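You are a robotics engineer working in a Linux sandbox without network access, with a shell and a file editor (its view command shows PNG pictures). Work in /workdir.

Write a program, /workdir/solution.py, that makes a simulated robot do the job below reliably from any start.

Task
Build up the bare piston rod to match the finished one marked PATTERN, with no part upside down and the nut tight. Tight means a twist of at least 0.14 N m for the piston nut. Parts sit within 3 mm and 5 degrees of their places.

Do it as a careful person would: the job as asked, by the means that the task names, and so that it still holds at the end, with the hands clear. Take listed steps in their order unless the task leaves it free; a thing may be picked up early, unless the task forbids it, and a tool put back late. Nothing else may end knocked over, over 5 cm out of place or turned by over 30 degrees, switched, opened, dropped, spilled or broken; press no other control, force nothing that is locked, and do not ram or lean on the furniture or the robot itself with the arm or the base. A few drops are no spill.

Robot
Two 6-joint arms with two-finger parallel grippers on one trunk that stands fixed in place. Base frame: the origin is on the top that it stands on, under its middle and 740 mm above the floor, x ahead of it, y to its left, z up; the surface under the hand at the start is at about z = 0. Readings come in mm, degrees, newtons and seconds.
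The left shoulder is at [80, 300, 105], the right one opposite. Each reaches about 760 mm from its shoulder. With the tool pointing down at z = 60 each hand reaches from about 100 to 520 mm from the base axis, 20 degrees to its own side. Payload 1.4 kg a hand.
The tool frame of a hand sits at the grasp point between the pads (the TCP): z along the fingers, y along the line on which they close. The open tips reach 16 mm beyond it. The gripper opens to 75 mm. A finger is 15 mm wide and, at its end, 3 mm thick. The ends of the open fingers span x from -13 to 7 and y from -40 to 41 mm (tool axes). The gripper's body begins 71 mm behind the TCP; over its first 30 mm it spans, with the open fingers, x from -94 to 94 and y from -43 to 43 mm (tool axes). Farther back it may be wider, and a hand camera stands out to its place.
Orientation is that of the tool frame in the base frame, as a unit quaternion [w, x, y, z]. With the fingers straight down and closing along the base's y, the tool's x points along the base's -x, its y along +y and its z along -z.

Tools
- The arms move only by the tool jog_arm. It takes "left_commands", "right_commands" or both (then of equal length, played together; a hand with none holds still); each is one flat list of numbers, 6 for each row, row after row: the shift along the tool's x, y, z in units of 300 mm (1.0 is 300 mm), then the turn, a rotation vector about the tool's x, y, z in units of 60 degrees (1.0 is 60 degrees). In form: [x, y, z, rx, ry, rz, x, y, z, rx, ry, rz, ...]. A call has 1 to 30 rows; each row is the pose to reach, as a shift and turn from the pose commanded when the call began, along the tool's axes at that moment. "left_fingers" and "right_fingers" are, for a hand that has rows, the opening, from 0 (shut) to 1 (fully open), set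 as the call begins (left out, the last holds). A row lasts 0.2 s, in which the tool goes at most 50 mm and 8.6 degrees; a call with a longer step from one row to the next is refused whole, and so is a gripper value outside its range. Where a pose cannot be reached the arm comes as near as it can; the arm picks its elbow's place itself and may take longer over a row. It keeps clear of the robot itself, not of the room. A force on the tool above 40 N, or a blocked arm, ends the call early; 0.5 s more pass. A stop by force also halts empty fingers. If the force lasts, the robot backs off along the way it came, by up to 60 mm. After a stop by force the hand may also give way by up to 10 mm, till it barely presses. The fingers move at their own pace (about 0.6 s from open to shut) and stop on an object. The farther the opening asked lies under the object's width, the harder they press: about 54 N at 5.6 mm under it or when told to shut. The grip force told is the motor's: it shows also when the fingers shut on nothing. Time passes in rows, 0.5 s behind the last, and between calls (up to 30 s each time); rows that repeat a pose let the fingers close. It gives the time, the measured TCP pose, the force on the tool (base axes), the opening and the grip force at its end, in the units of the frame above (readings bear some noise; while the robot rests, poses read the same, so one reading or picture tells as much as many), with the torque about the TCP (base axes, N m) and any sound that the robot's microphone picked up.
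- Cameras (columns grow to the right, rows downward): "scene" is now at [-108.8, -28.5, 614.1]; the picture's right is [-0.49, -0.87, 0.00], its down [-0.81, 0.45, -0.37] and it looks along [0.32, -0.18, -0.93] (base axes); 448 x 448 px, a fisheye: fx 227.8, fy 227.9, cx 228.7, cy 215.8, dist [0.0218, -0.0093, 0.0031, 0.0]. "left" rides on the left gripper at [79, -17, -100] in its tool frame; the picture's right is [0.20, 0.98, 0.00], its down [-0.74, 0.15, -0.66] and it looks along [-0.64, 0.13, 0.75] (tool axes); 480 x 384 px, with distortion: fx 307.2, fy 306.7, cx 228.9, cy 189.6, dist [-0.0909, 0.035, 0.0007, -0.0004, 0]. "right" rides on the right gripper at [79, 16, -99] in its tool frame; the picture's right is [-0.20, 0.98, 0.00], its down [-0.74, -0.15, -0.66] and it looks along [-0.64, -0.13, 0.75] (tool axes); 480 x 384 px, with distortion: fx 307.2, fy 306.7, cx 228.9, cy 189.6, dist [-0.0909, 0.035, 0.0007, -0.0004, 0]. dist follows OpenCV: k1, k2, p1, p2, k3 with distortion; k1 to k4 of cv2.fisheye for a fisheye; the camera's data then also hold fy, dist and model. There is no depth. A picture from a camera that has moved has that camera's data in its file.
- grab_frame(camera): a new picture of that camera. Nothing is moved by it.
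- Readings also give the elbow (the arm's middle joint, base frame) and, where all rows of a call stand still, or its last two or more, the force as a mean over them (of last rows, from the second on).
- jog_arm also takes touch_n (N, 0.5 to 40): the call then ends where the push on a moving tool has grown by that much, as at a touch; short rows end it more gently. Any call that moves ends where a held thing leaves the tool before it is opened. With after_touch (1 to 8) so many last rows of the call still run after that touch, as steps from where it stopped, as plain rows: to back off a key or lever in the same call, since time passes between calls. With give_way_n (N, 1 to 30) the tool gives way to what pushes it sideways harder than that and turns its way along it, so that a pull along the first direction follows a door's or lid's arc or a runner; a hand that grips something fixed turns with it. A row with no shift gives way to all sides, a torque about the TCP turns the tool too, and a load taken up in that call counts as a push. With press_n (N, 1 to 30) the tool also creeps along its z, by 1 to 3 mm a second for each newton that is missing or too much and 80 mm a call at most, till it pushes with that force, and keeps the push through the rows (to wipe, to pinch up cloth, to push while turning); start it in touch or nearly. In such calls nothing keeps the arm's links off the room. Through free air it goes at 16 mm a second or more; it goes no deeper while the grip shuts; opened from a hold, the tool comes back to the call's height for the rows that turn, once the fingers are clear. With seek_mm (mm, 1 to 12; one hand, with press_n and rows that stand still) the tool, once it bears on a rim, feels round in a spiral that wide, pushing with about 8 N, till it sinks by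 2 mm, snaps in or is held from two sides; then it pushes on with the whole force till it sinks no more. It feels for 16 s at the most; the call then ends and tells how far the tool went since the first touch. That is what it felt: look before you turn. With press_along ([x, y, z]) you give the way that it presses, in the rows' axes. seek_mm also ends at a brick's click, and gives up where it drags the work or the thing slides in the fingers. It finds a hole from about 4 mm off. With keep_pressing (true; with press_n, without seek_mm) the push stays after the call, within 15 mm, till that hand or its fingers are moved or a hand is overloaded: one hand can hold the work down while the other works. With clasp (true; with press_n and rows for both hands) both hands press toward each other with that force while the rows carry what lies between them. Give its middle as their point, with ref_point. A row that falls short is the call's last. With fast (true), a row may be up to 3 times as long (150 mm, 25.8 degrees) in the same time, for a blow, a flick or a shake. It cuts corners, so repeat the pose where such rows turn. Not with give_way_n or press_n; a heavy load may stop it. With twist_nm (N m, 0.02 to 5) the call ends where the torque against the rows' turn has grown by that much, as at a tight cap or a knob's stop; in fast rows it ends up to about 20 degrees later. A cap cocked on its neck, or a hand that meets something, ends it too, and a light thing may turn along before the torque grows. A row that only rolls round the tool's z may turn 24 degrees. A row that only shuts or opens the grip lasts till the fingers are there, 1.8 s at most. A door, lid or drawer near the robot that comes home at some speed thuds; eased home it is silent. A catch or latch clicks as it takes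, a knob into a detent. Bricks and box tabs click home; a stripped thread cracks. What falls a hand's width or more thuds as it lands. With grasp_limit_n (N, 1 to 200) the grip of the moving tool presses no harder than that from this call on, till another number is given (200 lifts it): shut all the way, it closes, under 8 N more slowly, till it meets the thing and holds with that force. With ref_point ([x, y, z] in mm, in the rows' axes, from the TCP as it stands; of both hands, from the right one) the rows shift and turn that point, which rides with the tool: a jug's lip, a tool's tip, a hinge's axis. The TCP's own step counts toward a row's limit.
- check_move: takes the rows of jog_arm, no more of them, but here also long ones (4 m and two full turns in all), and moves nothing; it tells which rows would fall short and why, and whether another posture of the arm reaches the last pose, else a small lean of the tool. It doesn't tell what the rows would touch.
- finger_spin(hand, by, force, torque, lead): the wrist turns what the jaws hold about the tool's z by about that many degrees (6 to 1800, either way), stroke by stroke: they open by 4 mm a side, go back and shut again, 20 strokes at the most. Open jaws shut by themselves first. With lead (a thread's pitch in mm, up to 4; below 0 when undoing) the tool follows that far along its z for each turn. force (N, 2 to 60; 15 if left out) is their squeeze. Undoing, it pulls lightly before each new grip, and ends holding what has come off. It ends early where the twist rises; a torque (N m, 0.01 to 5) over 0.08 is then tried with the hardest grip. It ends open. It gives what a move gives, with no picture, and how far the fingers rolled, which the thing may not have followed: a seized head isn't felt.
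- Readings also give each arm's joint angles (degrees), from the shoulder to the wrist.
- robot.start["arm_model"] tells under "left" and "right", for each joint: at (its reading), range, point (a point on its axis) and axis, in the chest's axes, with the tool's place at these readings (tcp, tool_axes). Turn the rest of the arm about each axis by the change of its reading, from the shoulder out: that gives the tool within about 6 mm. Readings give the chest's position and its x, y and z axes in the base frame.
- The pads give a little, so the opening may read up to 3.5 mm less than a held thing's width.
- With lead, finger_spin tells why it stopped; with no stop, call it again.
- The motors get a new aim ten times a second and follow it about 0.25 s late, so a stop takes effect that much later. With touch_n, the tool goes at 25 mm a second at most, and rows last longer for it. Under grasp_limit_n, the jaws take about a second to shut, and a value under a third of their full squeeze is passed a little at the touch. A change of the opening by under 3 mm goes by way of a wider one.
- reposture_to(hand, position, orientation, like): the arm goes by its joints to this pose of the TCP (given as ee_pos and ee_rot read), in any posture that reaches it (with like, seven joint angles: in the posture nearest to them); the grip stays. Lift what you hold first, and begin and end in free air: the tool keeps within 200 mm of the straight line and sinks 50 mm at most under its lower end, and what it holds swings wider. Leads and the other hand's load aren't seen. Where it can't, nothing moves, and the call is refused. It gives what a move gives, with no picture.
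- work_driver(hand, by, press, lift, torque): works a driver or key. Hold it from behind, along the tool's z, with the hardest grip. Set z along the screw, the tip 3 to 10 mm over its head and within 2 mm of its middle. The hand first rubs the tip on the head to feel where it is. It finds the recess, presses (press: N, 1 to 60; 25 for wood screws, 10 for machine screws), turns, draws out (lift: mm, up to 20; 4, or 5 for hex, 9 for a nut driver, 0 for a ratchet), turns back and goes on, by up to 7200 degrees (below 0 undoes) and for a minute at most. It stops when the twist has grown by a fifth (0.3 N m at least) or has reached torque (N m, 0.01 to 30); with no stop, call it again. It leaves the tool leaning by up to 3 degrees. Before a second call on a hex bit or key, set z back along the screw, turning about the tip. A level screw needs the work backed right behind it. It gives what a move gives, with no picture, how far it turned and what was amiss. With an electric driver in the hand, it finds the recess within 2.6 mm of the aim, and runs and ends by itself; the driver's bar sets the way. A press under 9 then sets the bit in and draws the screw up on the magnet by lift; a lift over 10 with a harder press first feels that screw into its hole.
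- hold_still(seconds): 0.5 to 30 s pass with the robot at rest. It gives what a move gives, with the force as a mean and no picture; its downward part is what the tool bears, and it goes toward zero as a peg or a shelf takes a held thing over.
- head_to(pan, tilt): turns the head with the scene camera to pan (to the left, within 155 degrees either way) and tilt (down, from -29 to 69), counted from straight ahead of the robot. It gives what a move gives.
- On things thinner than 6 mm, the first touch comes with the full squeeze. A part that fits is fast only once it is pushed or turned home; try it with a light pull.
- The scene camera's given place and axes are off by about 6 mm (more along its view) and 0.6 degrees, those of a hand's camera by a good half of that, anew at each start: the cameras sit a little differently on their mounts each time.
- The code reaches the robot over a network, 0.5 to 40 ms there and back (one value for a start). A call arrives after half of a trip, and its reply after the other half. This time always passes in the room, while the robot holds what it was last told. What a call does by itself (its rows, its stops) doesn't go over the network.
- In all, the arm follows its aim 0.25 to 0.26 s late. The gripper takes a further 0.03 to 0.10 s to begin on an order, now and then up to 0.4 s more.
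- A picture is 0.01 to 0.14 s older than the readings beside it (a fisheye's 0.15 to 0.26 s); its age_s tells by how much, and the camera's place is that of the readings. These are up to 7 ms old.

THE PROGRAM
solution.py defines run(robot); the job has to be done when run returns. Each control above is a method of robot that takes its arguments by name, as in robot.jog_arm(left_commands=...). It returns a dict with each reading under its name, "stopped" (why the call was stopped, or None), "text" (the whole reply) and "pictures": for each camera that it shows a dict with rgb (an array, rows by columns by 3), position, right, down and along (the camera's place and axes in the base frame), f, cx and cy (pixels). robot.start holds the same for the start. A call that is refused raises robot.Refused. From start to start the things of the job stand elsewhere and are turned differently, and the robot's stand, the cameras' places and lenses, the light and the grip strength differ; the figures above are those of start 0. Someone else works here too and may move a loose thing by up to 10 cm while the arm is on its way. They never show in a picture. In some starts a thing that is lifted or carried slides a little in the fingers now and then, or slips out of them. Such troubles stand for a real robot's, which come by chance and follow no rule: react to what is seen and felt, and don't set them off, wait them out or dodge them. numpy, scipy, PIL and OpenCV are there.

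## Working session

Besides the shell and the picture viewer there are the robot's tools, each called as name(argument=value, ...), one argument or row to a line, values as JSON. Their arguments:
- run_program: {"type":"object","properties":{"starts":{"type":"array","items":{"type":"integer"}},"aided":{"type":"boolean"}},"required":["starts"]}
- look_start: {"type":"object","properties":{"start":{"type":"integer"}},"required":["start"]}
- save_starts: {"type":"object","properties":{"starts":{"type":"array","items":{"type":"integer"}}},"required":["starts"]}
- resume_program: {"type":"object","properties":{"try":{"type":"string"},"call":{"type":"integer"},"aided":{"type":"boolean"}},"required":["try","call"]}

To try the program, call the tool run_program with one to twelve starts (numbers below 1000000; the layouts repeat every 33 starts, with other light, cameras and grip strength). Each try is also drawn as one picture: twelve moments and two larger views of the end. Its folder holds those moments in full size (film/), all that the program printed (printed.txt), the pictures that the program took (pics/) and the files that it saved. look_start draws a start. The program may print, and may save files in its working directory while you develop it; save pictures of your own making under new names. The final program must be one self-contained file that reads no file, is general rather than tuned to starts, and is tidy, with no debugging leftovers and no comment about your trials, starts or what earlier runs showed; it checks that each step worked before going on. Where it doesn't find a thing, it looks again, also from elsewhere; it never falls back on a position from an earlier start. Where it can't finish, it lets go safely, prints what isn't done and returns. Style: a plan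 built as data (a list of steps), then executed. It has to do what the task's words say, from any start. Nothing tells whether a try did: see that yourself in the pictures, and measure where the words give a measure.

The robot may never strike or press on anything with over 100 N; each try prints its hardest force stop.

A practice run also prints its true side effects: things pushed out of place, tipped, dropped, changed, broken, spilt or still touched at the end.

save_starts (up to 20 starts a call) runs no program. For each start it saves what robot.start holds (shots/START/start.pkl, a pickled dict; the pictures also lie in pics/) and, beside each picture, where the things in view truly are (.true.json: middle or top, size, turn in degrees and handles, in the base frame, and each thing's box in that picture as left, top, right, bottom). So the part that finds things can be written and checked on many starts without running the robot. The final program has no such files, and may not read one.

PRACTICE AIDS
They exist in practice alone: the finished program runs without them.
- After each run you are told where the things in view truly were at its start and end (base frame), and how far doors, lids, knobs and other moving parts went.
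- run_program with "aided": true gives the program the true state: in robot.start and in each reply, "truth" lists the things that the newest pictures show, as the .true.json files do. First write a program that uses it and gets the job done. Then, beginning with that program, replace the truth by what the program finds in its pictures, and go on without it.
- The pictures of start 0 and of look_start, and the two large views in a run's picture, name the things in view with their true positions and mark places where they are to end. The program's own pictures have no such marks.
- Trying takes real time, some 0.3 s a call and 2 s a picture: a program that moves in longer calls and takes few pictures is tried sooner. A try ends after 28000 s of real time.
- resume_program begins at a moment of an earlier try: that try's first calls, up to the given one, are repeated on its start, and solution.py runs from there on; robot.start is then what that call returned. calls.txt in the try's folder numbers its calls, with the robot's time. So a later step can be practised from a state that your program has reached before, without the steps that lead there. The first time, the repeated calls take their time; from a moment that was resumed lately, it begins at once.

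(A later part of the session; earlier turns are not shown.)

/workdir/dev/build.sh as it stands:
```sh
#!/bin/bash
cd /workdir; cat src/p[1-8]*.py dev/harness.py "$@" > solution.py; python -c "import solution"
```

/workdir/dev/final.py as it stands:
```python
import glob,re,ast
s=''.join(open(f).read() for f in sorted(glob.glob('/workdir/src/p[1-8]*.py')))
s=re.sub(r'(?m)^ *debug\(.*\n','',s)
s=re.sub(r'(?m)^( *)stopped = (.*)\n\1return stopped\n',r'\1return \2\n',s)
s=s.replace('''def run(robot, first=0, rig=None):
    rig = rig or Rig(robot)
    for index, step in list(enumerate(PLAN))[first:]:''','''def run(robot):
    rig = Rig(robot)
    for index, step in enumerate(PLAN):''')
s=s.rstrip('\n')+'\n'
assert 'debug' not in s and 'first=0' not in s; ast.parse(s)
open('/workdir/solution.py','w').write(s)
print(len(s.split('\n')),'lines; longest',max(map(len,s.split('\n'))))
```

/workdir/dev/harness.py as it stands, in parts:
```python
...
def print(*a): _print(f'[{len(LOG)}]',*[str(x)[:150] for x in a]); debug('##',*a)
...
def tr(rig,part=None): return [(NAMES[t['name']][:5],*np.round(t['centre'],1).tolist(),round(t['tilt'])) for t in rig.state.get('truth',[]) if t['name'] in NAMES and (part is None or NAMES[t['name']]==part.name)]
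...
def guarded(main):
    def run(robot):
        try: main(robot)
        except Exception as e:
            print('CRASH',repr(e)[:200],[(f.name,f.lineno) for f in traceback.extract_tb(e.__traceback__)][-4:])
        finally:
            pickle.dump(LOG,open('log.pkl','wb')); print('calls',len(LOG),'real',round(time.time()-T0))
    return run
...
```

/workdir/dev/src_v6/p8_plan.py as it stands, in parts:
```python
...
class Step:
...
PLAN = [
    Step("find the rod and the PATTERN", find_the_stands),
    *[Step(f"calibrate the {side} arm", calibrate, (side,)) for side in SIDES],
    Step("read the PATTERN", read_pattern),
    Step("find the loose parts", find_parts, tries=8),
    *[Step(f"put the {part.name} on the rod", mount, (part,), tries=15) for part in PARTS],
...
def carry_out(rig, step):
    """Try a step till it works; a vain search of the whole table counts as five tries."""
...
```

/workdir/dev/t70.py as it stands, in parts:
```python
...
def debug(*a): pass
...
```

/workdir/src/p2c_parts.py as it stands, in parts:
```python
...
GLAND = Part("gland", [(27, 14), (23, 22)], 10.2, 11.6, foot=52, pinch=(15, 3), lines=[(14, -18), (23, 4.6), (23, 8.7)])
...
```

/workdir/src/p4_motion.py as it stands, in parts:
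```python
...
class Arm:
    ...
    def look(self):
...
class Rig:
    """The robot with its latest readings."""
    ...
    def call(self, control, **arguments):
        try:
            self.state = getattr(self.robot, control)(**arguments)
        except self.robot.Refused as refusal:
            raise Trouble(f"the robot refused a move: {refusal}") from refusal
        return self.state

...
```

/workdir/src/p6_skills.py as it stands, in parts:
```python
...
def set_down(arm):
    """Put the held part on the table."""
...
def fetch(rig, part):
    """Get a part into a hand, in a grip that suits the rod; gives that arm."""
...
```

```bash
cd /workdir && cat src/p7_rod.py; cat dev/harness.py dev/full.py
```

```text
# ------------------------------------------------------------- work on the rod

THREAD_PITCH = 1.5
NUT_RESTS = 199.0       # height of the nut's middle before its thread takes
NUT_OPENING = 31.0
LIGHT_GRIP = 12.0       # N; lets a part on the rod align itself instead of wedging
TIGHT = 0.4             # N m as read; well over the 0.14 asked, since the joints' friction shows in it


def sight_rod(room, view, screens=(), reach=16):
    """The stand's pose as this picture shows it: the rod's end and the plate are found first, each by itself."""
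    whole, guess = stand_shape(3, room.seated), room.stand
    head = Shape(1).cylinder(5.6, THREAD_FOOT, ROD_TOP, (False, True), chamfer=0.5)
    for part in (PISTON, RING):
        if part in room.seated:
            part.added_to(head, part.seat)
    top = apply(search(view, head, guess, reach, screens=screens), ROD_TOP * UP)
    foot = search(view, plate_shape(3), guess, reach, screens=[*screens, (whole, guess @ shift(z=12))])[:3, 3]
    start = shift(*top) @ swing(guess[:3, 2], top - foot) @ shift(*-guess[:3, 3]) @ guess @ shift(z=-ROD_TOP)
    fit = fit_edges([view], whole, start, (4, 4, 2, 1, 1, 1), (4, 3, 2, 1.5, 1.5), screens, prior=guess)
    debug("rod", fit.quality, to_vector(inv(guess @ shift(z=ROD_TOP)) @ fit.pose @ shift(z=ROD_TOP)))
    if fit.quality < 0.3:
        raise Trouble("the rod's end does not show well")
    return fit.pose


def side_view(rig, guess, parts, doubt=1):
    """A picture of a stand that bears these parts, and the stand's pose in it; `doubt` widens the search."""
    view = view_of(rig, apply(guess, 115 * UP), (200 + 10 * doubt, 240 + 20 * doubt), 34)
    if view is None:
        raise Trouble("no hand gets a view of the rod")
    shape = stand_shape(3, parts)
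    start = search(view, shape, guess, 19 * doubt, (-2.5, 0, 2.5), (0, -20, 20)[:doubt])
    fit = fit_edges([view], shape, start, doubt * np.array([6, 6, 4, 1.2, 1.2, 2.5]), (5, 4, 3, 2, 1.5, 1.5))
    debug("side view", fit.quality, fit.seen, to_vector(inv(guess) @ fit.pose))
    if fit.quality < 0.35:
        raise Trouble("the rod does not show well from the side")
    return view, fit.pose


def fit_on_rod(view, stand, part, heights, others):
    """The best fit of a part at about one of these heights on a rod that also bears the others; in the stand's frame."""
    screens, spread = [(stand_shape(9, others), stand)], (0.8, 0.8, 2, 0.8, 0.8, 15)
    fit = max((fit_edges([view], part.shape, stand @ shift(z=height) @ spin, spread, (3, 2, 1.5, 1.5), screens)
               for height in heights for spin in part.spins), key=lambda fit: fit.quality)
    return Fit(inv(stand) @ fit.pose, fit.quality)


def compare(view, stand):
    """Check that a stand bears all parts, each at its seat."""
    for part in PARTS:
        fit = fit_on_rod(view, stand, part, [part.seat], [other for other in PARTS if other is not part])
        debug("compare", part.name, fit.quality, fit.pose[2, 3] - part.seat)
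        if fit.quality < 0.35 or abs(fit.pose[2, 3] - part.seat) > 3:
            raise Trouble(f"the {part.name} is not seen in its place")


def inspect(rig, part, expected):
    """A part's pose in the stand's frame, or None. At other heights than the expected ones, three views must agree."""
    others, sights = [other for other in rig.room.seated if other is not part], []
    for _ in range(3):
        sights.append(side_view(rig, rig.room.stand, others))
        fit = fit_on_rod(*sights[-1], part, expected, others)
        debug("on rod", part.name, fit.quality, fit.pose[:3, 3] - part.seat * UP)
        if fit.quality > 0.42:
            return fit.pose
    fit = max((min((fit_on_rod(*sight, part, [height], others) for sight in sights), key=lambda fit: fit.quality)
               for height in np.arange(part.seat, hover_height(part) - 9, 3)), key=lambda fit: fit.quality)
    debug("along rod", part.name, fit.quality, fit.pose[:3, 3] - part.seat * UP)
    return fit.pose if fit.quality > 0.35 else None


def come_over_rod(arm, part, grip):
    """Sight the rod from beside its end and move over it; gives its pose and the hand's turn about it."""
    arm.other.park()
    spin = turn("z", AZIMUTHS[rod_reach(arm, part, grip).argmax()])
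    offsets = turn("z", [0, 45, -45, 90, -90])[:, :3, :3] @ unit(-grip[:3, 2] * [1, 1, 0]) * (1.5 * part.radius + 14)
    beside = arm.rig.room.stand @ spin @ shift(*offsets.T) @ shift(z=hover_height(part)) @ grip
    arm.travel(beside[np.minimum(arm.comfort(beside[:, None], arm.gap, ("rod", part)), 3).argmax()])
    view = arm.look()
    if arm.part:
        measure_held(arm, view)
        grip = inv(arm.held)
    stand = sight_rod(arm.rig.room, view, [(part.shape, arm.pose @ arm.held)] if arm.part else [])
    arm.settle(stand @ spin @ shift(z=hover_height(part)) @ grip, 2)
    return stand, spin


def sight_past_load(arm, stand):
    """Measure the held part and, in the same picture, the stand under it; gives the stand's pose."""
    view = arm.look()
    measure_held(arm, view)
    fit = fit_edges([view], stand_shape(3, arm.rig.room.seated), stand, (2, 2, 1, 0.5, 0.5, 0.5), (5, 4, 3, 2, 1.5),
                    [(arm.part.shape, arm.pose @ arm.held)])
    debug("again", fit.quality, to_vector(inv(stand @ shift(z=ROD_TOP)) @ fit.pose @ shift(z=ROD_TOP)), where(arm, fit.pose))
    return fit.pose if fit.quality > 0.3 else stand


def line_up(arm):
    """Hold the part right over the rod's end; gives the stand's pose and the part's turn about the rod."""
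    part = arm.part
    stand, spin = come_over_rod(arm, part, inv(arm.held))
    arm.settle(stand @ spin @ shift(z=hover_height(part) - 7) @ inv(arm.held), 1.2)
    stand = sight_past_load(arm, stand)
    arm.settle(stand @ spin @ shift(z=hover_height(part) - 9) @ inv(arm.held), 0.6)
    return stand, spin


def take_again(rig, part, height):
    """Grip a part that has stuck on the rod at this height; gives the arm, the stand's pose and the part's turn."""
    grip = grip_on(0, -40, part.pinch)
    arm = max(rig.arms.values(), key=lambda arm: rod_reach(arm, part, grip).max())
    arm.set_fingers(opening_for(part))
    stand, spin = come_over_rod(arm, part, grip)
    arm.settle(stand @ spin @ shift(z=height) @ grip, 1.5)
    close_on(arm, part, stand @ spin @ shift(z=height))
    arm.stance = part.on_end[0]
    return arm, stand, spin


def lower(arm, stand, spin, goal):
    """Slide the held part down the rod till its middle is at `goal`, let go of it and rise again."""
    def height():
        return (inv(stand) @ arm.pose @ arm.held)[2, 3]

    def at(z):
        return stand @ spin @ shift(z=z) @ inv(arm.held)

    def push_to(z, force):
        stopped = arm.jog(line_of(arm.pose, at(z), 3), touch_n=force)
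        debug("   push", z - goal, height() - goal, where(arm, stand @ spin), arm.reading("force"), (stopped or "")[27:62], tr(arm.rig, part))
        return stopped

    def meets_thread():
        push_to(goal - 2, 9)
        seen = inv(sight_past_load(arm, stand)) @ arm.pose @ arm.held
        debug("   nut at", height() - goal, apply(seen, [0, 0, -part.height / 2]))
        off_centre = np.linalg.norm(apply(seen, [0, 0, -part.height / 2])[:2])
        return height() < goal + 3 and off_centre < (4 if height() < goal + 0.7 else 1.4)

    def passes_ledge():
        for attempt in range(6):
            if height() < past:
                break
            if attempt % 2:
                arm.press_down(8, seek_mm=4)
                debug("   seek", height() - goal, where(arm, stand @ spin), arm.reading("force"), tr(arm.rig, part))
            else:
                push_to(max(ledge - 10, goal - 2), 9)
        return height() < past

    def push_home():
        arm.set_fingers(0, LIGHT_GRIP)
        arm.glide(at(height()))
        for _ in range(3):
            if push_to(goal - 1, 14) and height() > goal + 5:
                arm.press_down(12)
                debug("   press", height() - goal, where(arm, stand @ spin), arm.reading("force"), tr(arm.rig, part))
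            if height() < goal + 5:
                break
            measure_held(arm, arm.look())

    part = arm.part
    ledge = part.ledge + part.height / 2
    past = ledge - min(3, 0.6 * (ledge - goal))
    for z in np.arange(ledge + 3, height() - 4, 11)[::-1]:
        if push_to(z, 12):
            break
    if meets_thread() if part is NUT else passes_ledge():
        if height() > goal + 5:
            push_home()
        let_go(arm, part.width + 12)
        debug("   let go", height() - goal, arm.reading("force"), tr(arm.rig, part))
    arm.glide(at(hover_height(part)))
    if arm.part:
        raise Trouble(f"the {part.name} does not go onto the rod")


def mount(rig, part):
    """Put a part on the rod, from wherever it is now, and see that it sits there."""
    room, goal = rig.room, NUT_RESTS if part is NUT else part.seat
    if room.maybe_on_rod is not part or rig.holder(part):
        arm = fetch(rig, part)
        stand, spin = line_up(arm)
        room.maybe_on_rod, room.last_seen[part] = part, stand[:3, 3]
        lower(arm, stand, spin, goal)
    pose = inspect(rig, part, [goal])
    if pose is None:
        room.maybe_on_rod = None
        raise Trouble(f"the {part.name} is not on the rod")
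    if pose[2, 3] > goal + 2.5:
        lower(*take_again(rig, part, pose[2, 3]), goal)
        raise Trouble(f"the {part.name} had stuck on the rod")
    room.seated.append(part)
    room.maybe_on_rod = None


def choose_stroke(rig, nut):
    """The arm, and its poses about the nut's middle over one clockwise stroke that starts on the flats."""
    options = []
    for arm, pitch, sweep in itertools.product(rig.arms.values(), (30, 35, 40, 45, 50), (120, 60)):
        ways = grip_on(heading(nut) + np.arange(0, 360, 60)[:, None] - np.arange(0, sweep + 1, 7.5), pitch, (6, 6))
        tested = np.concatenate([ways[:, :1] @ shift(z=-45), ways[:, ::2]], 1)
        rating = arm.comfort(rig.room.stand @ shift(z=NUT.seat + 6) @ tested, NUT_OPENING, ("rod", "clutter"))
        options.append((min(rating.max(), sweep / 20) + rating.max() / 100 + pitch / 1000, arm, ways[rating.argmax()]))
    rating, arm, way = max(options, key=lambda option: option[0])
    debug("strokes", arm.side, rating, len(way), round(angle(way[0][:3, 2], -UP)))
    if rating < 0.5:
        raise Trouble("no hand has room to turn the nut")
    return arm, way


def twist(arm, way):
    """Turn the gripped nut through one stroke, in small steps once it resists; gives whether it has come tight."""
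    gap, readings = arm.gap, [0.0]
    if arm.jog(way[1:], twist_nm=0.25):
        done = int(np.argmin([arm.miss(pose) for pose in way]))
        debug("   stop", done, arm.rig.state["stopped"][27:70])
        for _ in range(2 * (len(way) - 1 - done)):
            arm.send([to_vector(inv(way[0]) @ way[1]) / 2 / ROW_UNITS])
            readings.append(arm.reading("torque")[2])
            debug("   twist", readings[-1], arm.gap - gap)
            if min(readings[-2:]) > TIGHT or arm.gap > gap + 0.7:
                return True
    debug("stroke", arm.reading("torque")[2], arm.gap, round(arm.miss(way[-1]), 1), tr(arm.rig, NUT))
    return False


def tighten(rig):
    """Screw the nut down, stroke by stroke, till its twist has grown."""
    room, heights = rig.room, np.arange(NUT.seat, NUT_RESTS + 1, 2.5)
    nut = inspect(rig, NUT, heights) if NUT in room.seated else None
    if nut is None:
        room.seated = list(PARTS[:-1])
        mount(rig, NUT)
        raise Trouble("the nut had come off the rod")
    arm, stroke = choose_stroke(rig, nut)
    sweep = 7.5 * (len(stroke) - 1)
    heights = (nut[2, 3] - np.arange(0, 10, sweep / 360) * THREAD_PITCH).clip(NUT.seat + 3)
    arm.other.park()
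    arm.travel(room.stand @ shift(z=heights[0]) @ stroke[0] @ shift(z=-45), NUT_OPENING)
    stand = sight_rod(room, arm.look())
    arm.settle(stand @ shift(z=heights[0]) @ stroke[0] @ shift(z=-20), 1.5)
    for height in heights:
        way = stand @ shift(z=height) @ stroke
        arm.settle(way[0], 1.2)
        arm.set_fingers(0)
        if not NUT.width - 4 < arm.gap < NUT.width + 3:
            raise Trouble("the fingers missed the nut")
        tight = twist(arm, shift(z=-1.5) @ way)
        arm.set_fingers(NUT_OPENING)
        if tight:
            arm.glide(arm.pose @ shift(z=-45))
            nut = inspect(rig, NUT, [NUT.seat])
            if nut is None or nut[2, 3] > NUT.seat + 3:
                raise Trouble("the nut resists before it is down")
            return
        arm.jog(way[::-1][1:])
    raise Trouble("the nut does not come tight")


import os,pickle,time,traceback,base64,zlib
np.set_printoptions(precision=1,suppress=True,linewidth=200)
LOG=[]; T0=time.time()
def debug(*a): _print(f'[{len(LOG)}]',*[np.round(x,2) if isinstance(x,float) else x for x in a],file=open('debug.txt','a'),flush=True)
_print=print
def print(*a): _print(f'[{len(LOG)}]',*[str(x)[:150] for x in a]); debug('##',*a)
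_call,_look,_picture=Rig.call,Arm.look,Rig.picture
def _slim(r): return {k:v for k,v in r.items() if k not in('pictures','arm_model')}
def call(self,control,**a):
    try: r=_call(self,control,**a)
    except Trouble: LOG.append(dict(control=control,args=a,r=None)); raise
    LOG.append(dict(control=control,args=a,r=_slim(r))); return r
def picture(self,camera):
    g=self.robot.grab_frame(camera=camera); LOG.append(dict(control='grab',cam=camera,pic=g['pictures'][camera],r=_slim(g))); return g['pictures'][camera]
def look(self,*a):
    v=_look(self,*a); room=self.rig.room
    LOG[-1].update(tool=self.pose,mount=self.mount,gap=self.gap,part=self.part and self.part.name,held=self.held,stand=room.stand,seated=[p.name for p in room.seated],where=sys._getframe(1).f_code.co_name,state=dump(self.rig)); return v
import sys
Rig.call,Arm.look,Rig.picture=call,look,picture
def dump(rig):
    L=lambda T:np.asarray(T).tolist()
    return dict(stand=L(rig.room.stand),pattern=L(rig.room.pattern),loose={p.name:L(T) for p,T in rig.room.loose.items()},seated=[p.name for p in rig.room.seated],maybe=rig.room.maybe_on_rod and rig.room.maybe_on_rod.name,
        arms={s:dict(width=float(a.width),stance=L(a.stance),mount=L(a.mount),offsets=L(a.offsets),part=a.part and a.part.name,held=L(a.held)) for s,a in rig.arms.items()})
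def restore(rig,d):
    P={p.name:p for p in PARTS}; P[None]=None
    rig.room=Room(np.array(d['stand']),np.array(d['pattern'])); rig.room.loose={P[n]:np.array(T) for n,T in d['loose'].items()}; rig.room.seated=[P[n] for n in d['seated']]
    for s,a in rig.arms.items():
        e=d['arms'][s]; rig.room.maybe_on_rod=P[d.get('maybe')]; a.width=e.get('width',0); a.stance=np.array(e.get('stance',np.eye(4))); a.mount,a.offsets,a.part,a.held=np.array(e['mount']),np.array(e['offsets']),P[e['part']],np.array(e['held'])
NAMES={'cylinder gland':'gland','stop tube':'stop tube','banded piston':'piston','cushion ring':'cushion ring','piston nut':'nut'}
def tr(rig,part=None): return [(NAMES[t['name']][:5],*np.round(t['centre'],1).tolist(),round(t['tilt'])) for t in rig.state.get('truth',[]) if t['name'] in NAMES and (part is None or NAMES[t['name']]==part.name)]
def where(arm,axis):
    P=inv(axis)@arm.pose@arm.held
    return np.r_[apply(P,[0,0,-arm.part.height/2])[:2],np.degrees(P[:2,2])]
def guarded(main):
    def run(robot):
        try: main(robot)
        except Exception as e:
            print('CRASH',repr(e)[:200],[(f.name,f.lineno) for f in traceback.extract_tb(e.__traceback__)][-4:])
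        finally:
            pickle.dump(LOG,open('log.pkl','wb')); print('calls',len(LOG),'real',round(time.time()-T0))
    return run
def resumed(robot):
    class Shim:
        def __getattr__(s,n): return getattr(robot,n)
    s=Shim(); pic=dict(rgb=np.zeros((8,8,3),np.uint8),position=[0,0,0],right=[1,0,0],down=[0,1,0],along=[0,0,1],f=1,fy=1,cx=0,cy=0,dist=[0]*5,model='radial')
    rng=[[-148,173],[-88,118],[0,0],[2,175],[-88,88],[2,178],[-118,118]]
    s.start=dict(robot.start,pictures=dict(left=pic,right=pic),arm_model={k:dict(range=RANGES[k]) for k in SIDES})
    if 'left_ee_pos' not in s.start: s.start.update({k:v for k,v in robot.hold_still(seconds=.5).items() if k!='pictures'})
    rig=Rig(s); restore(rig,STATE); return rig
RANGES={'left': [[-148.0, 173.0], [-88.0, 118.0], [0.0, 0.0], [2.0, 175.0], [-88.0, 88.0], [2.0, 178.0], [-118.0, 118.0]], 'right': [[-148.0, 173.0], [-88.0, 118.0], [0.0, 0.0], [2.0, 175.0], [-88.0, 88.0], [2.0, 178.0], [-118.0, 118.0]]}
_call2=Rig.call
def call2(self,control,**a):
    if time.time()-T0>3000: raise RuntimeError('real time limit')
    return _call2(self,control,**a)
Rig.call=call2
run=guarded(run)
```

```bash
cd /workdir && cat > dev/sab6.py <<'EOF'
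def run(robot):
    rig=Rig(robot)
    for step in PLAN[:5]: assert carry_out(rig,step)
    def lay(rig):
        arm=fetch(rig,GLAND); debug('holding with',arm.side); set_down(arm); rig.call('hold_still',seconds=2); arm.look(); debug('laid',tr(rig,GLAND))
    carry_out(rig,Step('lay',lay,(),3))
    print('mounted gland',carry_out(rig,PLAN[5]))
run=guarded(run)
EOF
dev/build.sh dev/sab6.py && echo built
```

```text
built
```

run_program(
  starts=[60,51,45,52],
  aided=true,
)

```text
start 60: the program ran to its end; ended at 272 s after 136 calls; force stops 0; side effects: none; picture: runs/029_start60/film.png
truly, at the start (base frame, mm): cylinder gland middle [283.0, 23.0, 18.0], turned -92.0 degrees; stop tube middle [325.0, -79.0, 15.0], turned 49.0 degrees; banded piston middle [269.0, -369.0, 13.0], turned 166.0 degrees; cushion ring middle [430.0, 100.0, 6.0], turned 93.0 degrees; piston nut middle [149.0, -149.0, 9.0], turned -54.0 degrees
truly, at the end (base frame, mm): cylinder gland middle [330.0, -175.0, 70.0], turned 167.0 degrees; stop tube middle [325.0, -79.0, 15.0], turned 49.0 degrees; banded piston middle [269.0, -369.0, 13.0], turned 166.0 degrees; cushion ring middle [430.0, 100.0, 6.0], turned 93.0 degrees
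[54] lay: the gland is not where it was
[58] lay: the gland is not where it was
[136] mounted gland True
[136] calls 136 real 531

start 51: the program ran to its end; ended at 361 s after 159 calls; force stops 0; side effects: none; picture: runs/029_start51/film.png
truly, at the start (base frame, mm): cylinder gland middle [246.0, 2.0, 18.0], turned -92.0 degrees; stop tube middle [158.0, -523.0, 15.0], turned -110.0 degrees; banded piston middle [143.0, -128.0, 13.0], turned -169.0 degrees; cushion ring middle [360.0, -100.0, 6.0], turned -148.0 degrees
truly, at the end (base frame, mm): cylinder gland middle [280.0, -175.0, 70.0], turned -119.0 degrees; stop tube middle [158.0, -523.0, 15.0], turned -110.0 degrees; banded piston middle [143.0, -128.0, 13.0], turned -169.0 degrees; cushion ring middle [360.0, -100.0, 6.0], turned -148.0 degrees; piston nut middle [254.0, -407.0, 9.0], turned -105.0 degrees
[159] mounted gland True
[159] calls 159 real 721

start 45: the program ran to its end; ended at 265 s after 126 calls; force stops 0; side effects: none; picture: runs/029_start45/film.png
truly, at the start (base frame, mm): cylinder gland middle [297.0, 157.0, 18.0], turned -59.0 degrees; stop tube middle [259.0, -207.0, 15.0], turned -66.0 degrees; banded piston middle [514.0, 194.0, 13.0], turned 51.0 degrees; cushion ring middle [367.0, -46.0, 6.0], turned -21.0 degrees
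truly, at the end (base frame, mm): cylinder gland middle [380.0, 75.0, 70.0], turned 171.0 degrees; stop tube middle [259.0, -207.0, 15.0], turned -66.0 degrees; banded piston middle [514.0, 194.0, 13.0], turned 51.0 degrees; cushion ring middle [367.0, -46.0, 6.0], turned -21.0 degrees; piston nut middle [448.0, -92.0, 9.0], turned -10.0 degrees
[126] mounted gland True
[126] calls 126 real 513

start 52: the program ran to its end; ended at 237 s after 124 calls; force stops 0; side effects: none; picture: runs/029_start52/film.png
truly, at the start (base frame, mm): cylinder gland middle [291.0, 24.0, 18.0], turned -97.0 degrees; stop tube middle [429.0, -157.0, 15.0], turned 64.0 degrees; banded piston middle [359.0, -482.0, 13.0], turned -132.0 degrees; cushion ring middle [172.0, -47.0, 6.0], turned 21.0 degrees
truly, at the end (base frame, mm): cylinder gland middle [280.0, -175.0, 70.0], turned 175.0 degrees; stop tube middle [429.0, -157.0, 15.0], turned 64.0 degrees; banded piston middle [359.0, -482.0, 13.0], turned -132.0 degrees; cushion ring middle [172.0, -47.0, 6.0], turned 21.0 degrees; piston nut middle [265.0, -273.0, 9.0], turned -33.0 degrees
[124] mounted gland True
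[124] calls 124 real 466
```

```bash
cd /workdir && for s in 60 51 45 52; do echo == $s; grep -E "pick|handover|set down|holding|laid|##|on rod" runs/029_start$s/debug.txt | cut -c1-220; done
```

```text
== 60
[49] pick gland left 17.26 Style(pitch=30, pinch=(11, 4), by_faces=False, tips=1.5, margin=3.0) roll 0.0 [289.   21.   20.8] [ 0.  0. -1.]
[54] ## lay: the gland is not where it was
[56] pick gland left 17.26 Style(pitch=-15, pinch=(11, 4), by_faces=False, tips=1.5, margin=3.0) roll 0.0 [287.7  22.   15.5] [ 0.  0. -1.]
[58] ## lay: the gland is not where it was
[63] pick gland left 17.26 Style(pitch=30, pinch=(11, 4), by_faces=False, tips=1.5, margin=3.0) roll 0.0 [379.5  33.6  15. ] [-0.  0. -1.]
[76] handover 49.97 [298.8 158.2 150.4]
[89] holding with right
[89] set down gland [152.9  19.1  18. ] 0
[99] laid [('gland', 146.0, 18.0, 18.0, 0)]
[99] pick gland right 11.9 Style(pitch=-35, pinch=(15, 3), by_faces=False, tips=1.5, margin=3.0) roll 0.0 [152.9  19.1  18. ] [0. 0. 1.]
[136] on rod gland 0.85 [-0.2 -0.3 -0.5]
[136] ## mounted gland True
[136] ## calls 136 real 531
== 51
[82] pick gland left 14.75 Style(pitch=15, pinch=(11, 4), by_faces=False, tips=1.5, margin=3.0) roll 0.0 [249.3   3.3  18.9] [ 0.  0. -1.]
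[95] handover 49.0 [357.1  35.3 165. ]
[110] holding with right
[110] set down gland [317.4 102.7  18. ] 10
[123] laid [('gland', 311.0, 105.0, 18.0, 0)]
[123] pick gland right 7.67 Style(pitch=-35, pinch=(15, 3), by_faces=False, tips=1.5, margin=3.0) roll 0.0 [317.4 102.7  18. ] [0. 0. 1.]
[159] on rod gland 0.9 [-0.4 -0.3 -0.9]
[159] ## mounted gland True
[159] ## calls 159 real 721
== 45
[54] pick gland right 18.28 Style(pitch=30, pinch=(11, 4), by_faces=False, tips=1.5, margin=3.0) roll 0.0 [297.  157.1  17.6] [-0.  0. -1.]
[65] handover 47.05 [277.7  -5.6 194.2]
[80] holding with left
[80] set down gland [305.5 313.6  18. ] 10
[90] laid [('gland', 305.0, 313.0, 18.0, 0)]
[90] pick gland left 13.49 Style(pitch=-35, pinch=(15, 3), by_faces=False, tips=1.5, margin=3.0) roll 0.0 [305.5 313.6  18. ] [0. 0. 1.]
[126] on rod gland 0.85 [-0.3  0.1 -0.5]
[126] ## mounted gland True
[126] ## calls 126 real 513
== 52
[49] pick gland left 15.14 Style(pitch=15, pinch=(11, 4), by_faces=False, tips=1.5, margin=3.0) roll 0.0 [301.5  22.3  15.2] [-0.  0. -1.]
[64] handover 48.25 [213.8  20.  176.3]
[78] holding with right
[78] set down gland [172.2  41.3  18. ] 0
[88] laid [('gland', 157.0, 41.0, 18.0, 0)]
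[88] pick gland right 6.51 Style(pitch=-35, pinch=(15, 3), by_faces=False, tips=1.5, margin=3.0) roll 0.0 [172.2  41.3  18. ] [0. 0. 1.]
[124] on rod gland 0.77 [-0.8 -0.3 -1. ]
[124] ## mounted gland True
[124] ## calls 124 real 466
```

```bash
cd /workdir && python dev/final.py && python dev/lint.py; awk 'length>130{print FILENAME": "FNR": "length}' solution.py; sed -n 1,420p solution.py
```

```text
1869 lines; longest 130
unused def run
unused name quality 335
unused name covariance 338
unused name SPREAD 1053
unused name FLOOR 1054
unused name by_faces 1289
unused name tips 1290
unused name action 1825
undefined set()
"""Build up the bare piston rod to match the one marked PATTERN.

Lengths are in mm and angles in degrees. A pose is a 4 x 4 matrix in the base
frame. The arms' readings are some degrees off, so each arm is first calibrated
on the rod's stand, and all poses here are true ones unless they are named read.
"""
import itertools
from dataclasses import dataclass, replace

import cv2
import numpy as np
from scipy.optimize import least_squares
from scipy.sparse.csgraph import dijkstra
from scipy.spatial import ConvexHull
from scipy.spatial.transform import Rotation

UP = np.array([0.0, 0.0, 1.0])
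SIDES = ("left", "right")


class Trouble(Exception):
    """A step did not work out; it may be tried again."""


class NoWay(Trouble):
    """No clear way leads to a pose; nothing has moved."""


class Lost(Trouble):
    """A part was not found anywhere on the table."""


# ------------------------------------------------------------------ geometry

def unit(v):
    v = np.asarray(v, float)
    return v / np.maximum(np.linalg.norm(v, axis=-1, keepdims=True), 1e-12)


def angle(a, b):
    return float(np.degrees(np.arccos(np.clip(unit(a) @ unit(b), -1, 1))))


def shift(x=0.0, y=0.0, z=0.0):
    """Translations; the arguments may be arrays."""
    x, y, z = np.broadcast_arrays(x, y, z)
    T = np.tile(np.eye(4), x.shape + (1, 1))
    T[..., 0, 3], T[..., 1, 3], T[..., 2, 3] = x, y, z
    return T


def turn(axis, degrees):
    """Rotations about "x", "y" or "z"; the angle may be an array."""
    a = np.radians(np.asarray(degrees, float))
    i, j = {"x": (1, 2), "y": (2, 0), "z": (0, 1)}[axis]
    T = np.tile(np.eye(4), a.shape + (1, 1))
    T[..., i, i] = T[..., j, j] = np.cos(a)
    T[..., j, i], T[..., i, j] = np.sin(a), -np.sin(a)
    return T


def inv(T):
    return np.linalg.inv(T)


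def apply(T, points):
    return np.asarray(points, float) @ T[:3, :3].T + T[:3, 3]


def to_pose(x):
    """The pose of a shift and a rotation vector."""
    T = shift(*x[:3])
    T[:3, :3] = Rotation.from_rotvec(x[3:6], degrees=True).as_matrix()
    return T


def to_vector(T):
    return np.concatenate([T[..., :3, 3], Rotation.from_matrix(T[..., :3, :3]).as_rotvec(degrees=True)], -1)


def swing(a, b):
    """The least rotation that takes direction a to direction b."""
    return to_pose(np.r_[0, 0, 0, unit(np.cross(a, b) + 1e-9 * np.cross(a, [0.6, 0.8, 0])) * angle(a, b)])


def heading(T):
    return float(np.degrees(np.arctan2(T[1, 0], T[0, 0])))


def aim(azimuth, pitch):
    """A hand that closes level and points `pitch` ahead of straight down, its camera underneath."""
    return turn("z", azimuth) @ turn("y", 180.0 - np.asarray(pitch))


def line_of(a, b, step=8.0):
    """Poses on the straight way from a to b, without a."""
    x = to_vector(inv(a) @ b)
    n = max(1, int(np.ceil(max(np.linalg.norm(x[:3]), 2 * np.linalg.norm(x[3:])) / step)))
    return np.array([a @ to_pose(x * (k + 1) / n) for k in range(n)])


# ------------------------------------------------------- cameras and outlines

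BORDER = 120


class View:
    """A picture with its camera's lens and pose."""

    def __init__(self, picture, pose=None):
        self.rgb = np.ascontiguousarray(picture["rgb"])
        self.size = np.array(self.rgb.shape[1::-1])
        self.given_pose = shift(*picture["position"])
        axes = np.array([picture["right"], picture["down"], picture["along"]]).T
        self.given_pose[:3, :3] = Rotation.from_matrix(axes).as_matrix()
        self.pose = self.given_pose if pose is None else pose
        self.focal = np.array([picture["f"], picture["fy"]])
        self.centre = np.array([picture["cx"], picture["cy"]])
        self.k = np.array(picture["dist"], float)
        self.fisheye = picture["model"] == "fisheye"
        self.blocked = np.zeros(self.rgb.shape[:2], np.uint8)
        smooth = cv2.GaussianBlur(self.rgb.astype(np.float32), (0, 0), 0.6)
        r, g, b = cv2.split(smooth)
        opponent = np.dstack([(r + g + b) / 3, r - b, g - (r + b) / 2])
        self.gradient = [cv2.Sobel(opponent, cv2.CV_32F, i, 1 - i, scale=1 / 8) for i in (1, 0)]
        self.screens = []
        self._strokes = None

    def project(self, points, frame=np.eye(4)):
        """Pixels of points that are given in `frame`."""
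        x, y, z = np.moveaxis(apply(inv(self.pose) @ frame, points), -1, 0)
        k = self.k
        if self.fisheye:
            r = np.maximum(np.hypot(x, y), 1e-9)
            t = np.arctan2(r, z)
            gain = t * np.polyval([k[3], k[2], k[1], k[0], 1], t * t) / r
            return np.stack([x * gain, y * gain], -1) * self.focal + self.centre
        x, y = (np.clip(c / np.maximum(z, 1e-3), -3, 3) for c in (x, y))
        r2 = x * x + y * y
        gain = np.polyval([k[4], k[1], k[0], 1], r2)
        return np.stack([x * gain + 2 * k[2] * x * y + k[3] * (r2 + 2 * x * x),
                         y * gain + 2 * k[3] * x * y + k[2] * (r2 + 2 * y * y)], -1) * self.focal + self.centre

    def rays(self, pixels):
        """Directions, in the base frame, in which these pixels look."""
        matrix = np.array([[self.focal[0], 0, self.centre[0]], [0, self.focal[1], self.centre[1]], [0, 0, 1]])
        undistort = cv2.fisheye.undistortPoints if self.fisheye else cv2.undistortPoints
        flat = undistort(np.reshape(pixels, (-1, 1, 2)).astype(float), matrix, self.k).reshape(-1, 2)
        return unit(np.c_[flat, np.ones(len(flat))]) @ self.pose[:3, :3].T

    def at_height(self, pixels, z):
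        rays = self.rays(pixels)
        return self.pose[:3, 3] + rays * (z - self.pose[2, 3]) / np.minimum(rays[:, 2:], -1e-3)

    def frames(self, pixels):
        return np.all((pixels > 3) & (pixels < self.size - 4), -1)

    def shows(self, pixels):
        u, v = np.moveaxis(np.clip(np.round(pixels), 0, self.size - 1).astype(int), -1, 0)
        return self.frames(pixels) & (self.blocked[v, u] == 0)

    def cover(self, corners, frame, margin):
        """Leave out the pixels behind a convex body."""
        hull = cv2.convexHull(np.round(self.project(corners, frame)).astype(np.int32))
        cv2.polylines(cv2.fillConvexPoly(self.blocked, hull, 1), [hull], True, 1, 2 * margin + 1)

    def cover_balls(self, centres, radii):
        for centre, radius in zip(apply(inv(self.pose), centres), radii):
            if centre[2] > 0.45 * np.linalg.norm(centre) > 0.5 * radius:
                self.cover(np.c_[polygon(radius, 12), np.zeros(12)], self.pose @ shift(*centre) @ swing(UP, centre), 0)

    def strokes(self):
        """For each of eight directions, how much each pixel looks like an edge across it; with an empty border."""
        if self._strokes is None:
            gx, gy = self.gradient
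            maps = []
            for a in np.arange(8) * np.pi / 8:
                across = np.linalg.norm(gx * np.cos(a) + gy * np.sin(a), axis=2)
                along = np.linalg.norm(gy * np.cos(a) - gx * np.sin(a), axis=2)
                edge = np.clip((across - 1.2 * along) / 12, 0, 1).astype(np.float32)
                maps.append(cv2.GaussianBlur(edge, (0, 0), 1.2) - 0.7 * cv2.GaussianBlur(edge, (0, 0), 5))
            self._strokes = np.pad(maps, ((0, 0), (BORDER, BORDER), (BORDER, BORDER)))
        return self._strokes


def sample(image, pixels, how=cv2.INTER_CUBIC):
    grid = pixels.reshape(len(pixels), -1, 2).astype(np.float32)
    return cv2.remap(image, grid[..., 0], grid[..., 1], how).reshape(pixels.shape[:-1] + image.shape[2:])


def polygon(radius, corners):
    t = np.linspace(0, 2 * np.pi, corners, endpoint=False)
    return radius * np.c_[np.cos(t), np.sin(t)]


class Shape:
    """Upright prisms and cylinders, with points along the edges that a camera sees on them."""

    def __init__(self, step):
        self.step = step
        self.points, self.tangents = np.zeros((0, 3)), np.zeros((0, 3))
        self.solids, self.barrels = [], []
        self.bore = None

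    def _add(self, points, tangents):
        self.points = np.r_[self.points, points]
        self.tangents = np.r_[self.tangents, np.broadcast_to(tangents, points.shape)]
        return self

    def _spaced(self, a, b):
        n = max(2, round(float(np.linalg.norm(np.subtract(b, a))) / self.step))
        return np.linspace(a, b, n + 1)[1:-1]

    def line(self, a, b):
        return self._add(self._spaced(a, b), unit(np.subtract(b, a)))

    def circle(self, radius, z, x=0.0, y=0.0):
        ring = polygon(1, max(10, round(2 * np.pi * radius / self.step)))
        return self._add(np.c_[radius * ring, 0 * ring[:, 0]] + [x, y, z], np.c_[-ring[:, 1], ring[:, 0], 0 * ring[:, 0]])

    def solid(self, outline, z0, z1):
        outline = np.array(outline, float)
        side = np.roll(outline, -1, 0) - outline
        normals = unit(np.c_[side[:, 1], -side[:, 0], 0 * side[:, 0]])
        self.solids.append((np.r_[normals, [UP, -UP]], np.r_[(normals[:, :2] * outline).sum(1), z1, -z0]))
        return self

    def hull(self, corners):
        planes = ConvexHull(corners).equations
        self.solids.append((planes[:, :3], -planes[:, 3]))
        return self

    def prism(self, outline, z0, z1):
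        for a, b in zip(outline, np.roll(outline, -1, 0)):
            self.line([*a, z0], [*b, z0]).line([*a, z1], [*b, z1]).line([*a, z0], [*a, z1])
        return self.solid(outline, z0, z1)

    def box(self, x0, x1, y0, y1, z0, z1):
        return self.prism([(x0, y0), (x1, y0), (x1, y1), (x0, y1)], z0, z1)

    def cylinder(self, radius, z0, z1, rims=(True, True), chamfer=0.0):
        for z in itertools.compress((z0, z1), rims):
            self.circle(radius - chamfer, z)
        self.barrels.append((radius, self._spaced(z0, z1)))
        return self.solid(polygon(radius, 24), z0, z1)

    def bored(self, radius, mouth, half):
        """A bore from -half to half. From each end, its near mouth shows with radius `mouth`, its far one bare."""
        self.bore = radius, mouth, half
        return self

    def hides(self, eye, points, margin=0.5):
        hidden = np.zeros(len(points), bool)
        for normals, limits in self.solids:
            rate = (points - eye) @ normals.T
            t = (limits - margin - normals @ eye) / np.where(np.abs(rate) < 1e-9, 1e-9, rate)
            hidden |= np.where(rate < 0, t, 0).max(1).clip(0) < np.where(rate >= 0, t, 1).min(1).clip(None, 1)
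        if self.bore:
            radius, _, half = self.bore
            rays = points - eye
            t = ((np.array([[half], [-half]]) - eye[2]) / (rays[:, 2] + 1e-9)).clip(0, 1)
            hidden &= np.linalg.norm(eye[:2] + t[..., None] * rays[:, :2], axis=2).max(0) > radius + margin
        return hidden

    def edges(self, eye):
        points, tangents = [self.points], [self.tangents]
        for radius, heights in self.barrels:
            half = np.arccos(min(radius / max(np.hypot(*eye[:2]), 1e-6), 1))
            for a in np.arctan2(eye[1], eye[0]) + np.array([-half, half]):
                points.append(np.outer(heights, UP) + [radius * np.cos(a), radius * np.sin(a), 0])
                tangents.append(np.tile(UP, (len(heights), 1)))
        if self.bore:
            radius, mouth, half = self.bore
            ends = Shape(self.step).circle(mouth, np.copysign(half, eye[2])).circle(radius, np.copysign(half - 1, -eye[2]))
            points.append(ends.points)
            tangents.append(ends.tangents)
        points, tangents = np.vstack(points), np.vstack(tangents)
        seen = ~self.hides(eye, points)
        return points[seen], tangents[seen]


def outline_in(view, shape, pose, screens=()):
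    """The shape's visible edge points, their pixels and the edges' normals in the picture."""
    eye = view.pose[:3, 3]
    points, tangents = shape.edges(apply(inv(pose), eye))
    for screen, where in [*screens, *view.screens]:
        seen = ~screen.hides(apply(inv(where), eye), apply(inv(where) @ pose, points), margin=-1.0)
        points, tangents = points[seen], tangents[seen]
    pixels = view.project(points, pose)
    along = unit(view.project(points + 0.1 * tangents, pose) - pixels)
    return points, pixels, np.c_[-along[:, 1], along[:, 0]]


def uncrowded(view, pose, points, pixels, normals):
    """An outline without the edges that run close beside nearer ones, and would be mistaken for them."""
    depth, apart = apply(inv(view.pose) @ pose, points)[:, 2], pixels - pixels[:, None]
    across = np.abs((apart * normals[:, None]).sum(2))
    beside = (across < 3) & ((apart ** 2).sum(2) - across ** 2 < 12) & (np.abs(normals @ normals.T) > 0.9)
    alone = ~(beside & (depth < depth[:, None] - 2)).any(1)
    return points[alone], pixels[alone], normals[alone]


def nearest_edges(view, pixels, normals, reach):
    """How far along each normal the likeliest edge lies, and how distinct it is (0 to 1)."""
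    steps = np.arange(-reach - 0.25, reach + 0.26, 0.25)
    along = np.c_[normals[:, 1], -normals[:, 0]]
    grid = (pixels[:, None, None] + steps[:, None, None] * normals[:, None, None]
            + np.array([-1.0, 0, 1])[:, None] * along[:, None, None])
    gx, gy = (sample(g, grid).mean(2) for g in view.gradient)
    strength, skew = (np.linalg.norm(gx * d[:, 0, None, None] + gy * d[:, 1, None, None], axis=2) for d in (normals, along))
    before, here, after = strength[:, :-2], strength[:, 1:-1], strength[:, 2:]
    peak = (here >= before) & (here > after) & (skew[:, 1:-1] < 0.6 * here)
    score = peak * np.minimum(here, 25) * np.exp(-(steps[1:-1] / reach) ** 2)
    best = np.arange(len(pixels)), score.argmax(1)
    a, b, c = before[best], here[best], after[best]
    offsets = steps[1:-1][best[1]] + 0.25 * np.clip(0.5 * (a - c) / np.minimum(a - 2 * b + c, -1e-6), -1, 1)
    return offsets, np.clip((b - 1.5) / 6, 0, 1) * (score[best] > 0)


def best_shift(view, pixels, normals, reach):
    """The shift in the picture that lays an outline best on its edges, and the score."""
    maps, size = view.strokes(), 2 * reach + 1
    directions = np.round(np.arctan2(normals[:, 1], normals[:, 0]) * 8 / np.pi).astype(int) % 8
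    near = np.all((pixels > -reach) & (pixels < view.size + reach - 1), 1)
    total = np.zeros((size, size), np.float32)
    for (u, v), d in zip(np.round(pixels[near]).astype(int) + BORDER - reach, directions[near]):
        total += maps[d, v:v + size, u:u + size]
    row, column = np.unravel_index(total.argmax(), total.shape)
    return np.array([column, row], float) - reach, float(total.max()) / max(len(pixels), 1)


@dataclass
class Fit:
    pose: np.ndarray
    quality: float = 0.0                # share of the visible outline that lies on an edge
    seen: float = 0.0                   # share of the outline that lies in the pictures
    support: float = 0.0                # outline points on an edge, less a share of those that are not
    covariance: np.ndarray = None       # of the pose, in the shape's own frame


def fit_edges(views, shape, pose, spread, reaches=(4, 3, 2, 1.5, 1.5), screens=(), prior=None):
    """Refine a pose on the pictures' edges; `spread` is how far it may lie from `prior`, per base axis."""
    prior = pose if prior is None else prior
    scaled = np.kron(np.eye(2), prior[:3, :3]) / np.array(spread)[:, None]
    stiffness = scaled.T @ scaled
    nudges = [to_pose(0.01 * e) for e in np.eye(6)]
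    for reach in reaches:
        slopes, offsets, weights, count = [], [], [], 0
        for view in views:
            outline = outline_in(view, shape, pose, screens)
            points, pixels, normals = uncrowded(view, pose, *outline) if shape.bore else outline
            count += len(points)
            shown = view.frames(pixels)
            if shown.any():
                points, pixels, normals = points[shown], pixels[shown], normals[shown]
                slopes.append(np.stack([((view.project(points, pose @ n) - pixels) * normals).sum(1) / 0.01
                                        for n in nudges], 1))
                found = nearest_edges(view, pixels, normals, reach)
                offsets.append(found[0])
                weights.append(found[1])
        if not slopes:
            return Fit(pose)
        J, offsets, weights = np.vstack(slopes), np.concatenate(offsets), np.concatenate(weights)
        x, pull = np.zeros(6), stiffness @ to_vector(inv(pose) @ prior)
        for scale in (reach, reach / 2, reach / 3):
            w = weights / (1 + ((offsets - J @ x) / scale) ** 2) ** 2
            information = J.T @ (J * w[:, None]) + stiffness
            x = np.linalg.solve(information, J.T @ (w * offsets) + pull)
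        pose = pose @ to_pose(x)
    misses = np.abs(offsets - J @ x) / 0.8
    return Fit(pose, float(np.mean(weights * (misses < 1))), len(weights) / count,
               float(np.sum(weights * np.exp(-misses ** 2) - 0.2)), inv(information))


def closure(view, shape, pose):
    """How well the weakest of the four sides of an outline lies on edges; they are counted from the shape's axis."""
    _, pixels, normals = outline_in(view, shape, pose)
    middle, ahead = view.project([[0, 0, 0], [0, 0, 1]], pose)
    axis = unit(ahead - middle)
    axes = np.array([axis, [-axis[1], axis[0]]])
    places, facing = (pixels - middle) @ axes.T, np.abs(normals @ axes.T)
    offsets, weights = nearest_edges(view, pixels, normals, 1.5)
    good = weights * (np.abs(offsets) < 1) * view.shows(pixels)
    sides = [(facing[:, k] > 0.75) & (s * places[:, k] > 0.5 * np.max(s * places[:, k])) for k in (0, 1) for s in (1, -1)]
    return min(good[side].sum() / max(side.sum(), 3) for side in sides)


def about(point, rotation):
    return shift(*point) @ rotation @ shift(*np.negative(point))


def search(view, shape, pose, reach, rolls=(0,), depths=(0,), screens=()):
    """Turn a pose about the camera till the shape's outline lies best on the picture's edges."""
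    best, camera = (-1.0, pose), view.pose
    for roll, depth in itertools.product(rolls, depths):
        moved = camera @ shift(z=depth) @ turn("z", roll) @ inv(camera) @ pose
        _, pixels, normals = outline_in(view, shape, moved, screens)
        if len(pixels):
            offset, score = best_shift(view, pixels, normals, reach)
            if score > best[0]:
                best = score, about(camera[:3, 3], swing(*view.rays(pixels.mean(0) + [[0, 0], offset]))) @ moved
    return best[1]


# ------------------------------------------------------------------ the stands

SHOULDER, THREAD_FOOT, ROD_TOP = 142.0, 178.0, 194.0


def plate_shape(step):
    shape = Shape(step).box(-40, 40, -50, 50, 0, 9.5)
    for x, y in itertools.product((-31, 31), (-41, 41)):
        shape.circle(5, 9.5, x, y)
    return shape


def stand_shape(step, seated=()):
    shape = plate_shape(step).box(-19, -9, -20, 20, 9.5, 41.7).box(9, 19, -20, 20, 9.5, 41.7)
    shape.solid([(-9, -15), (9, -15), (9, 15), (-9, 15)], 11, 43).solid([(-24, -7), (24, -7), (24, 7), (-24, 7)], 19, 33)
    shape.cylinder(14.8, 43.8, 51.1).cylinder(9.9, 51.1, 140).cylinder(6.5, 140, THREAD_FOOT, (False, False))
```

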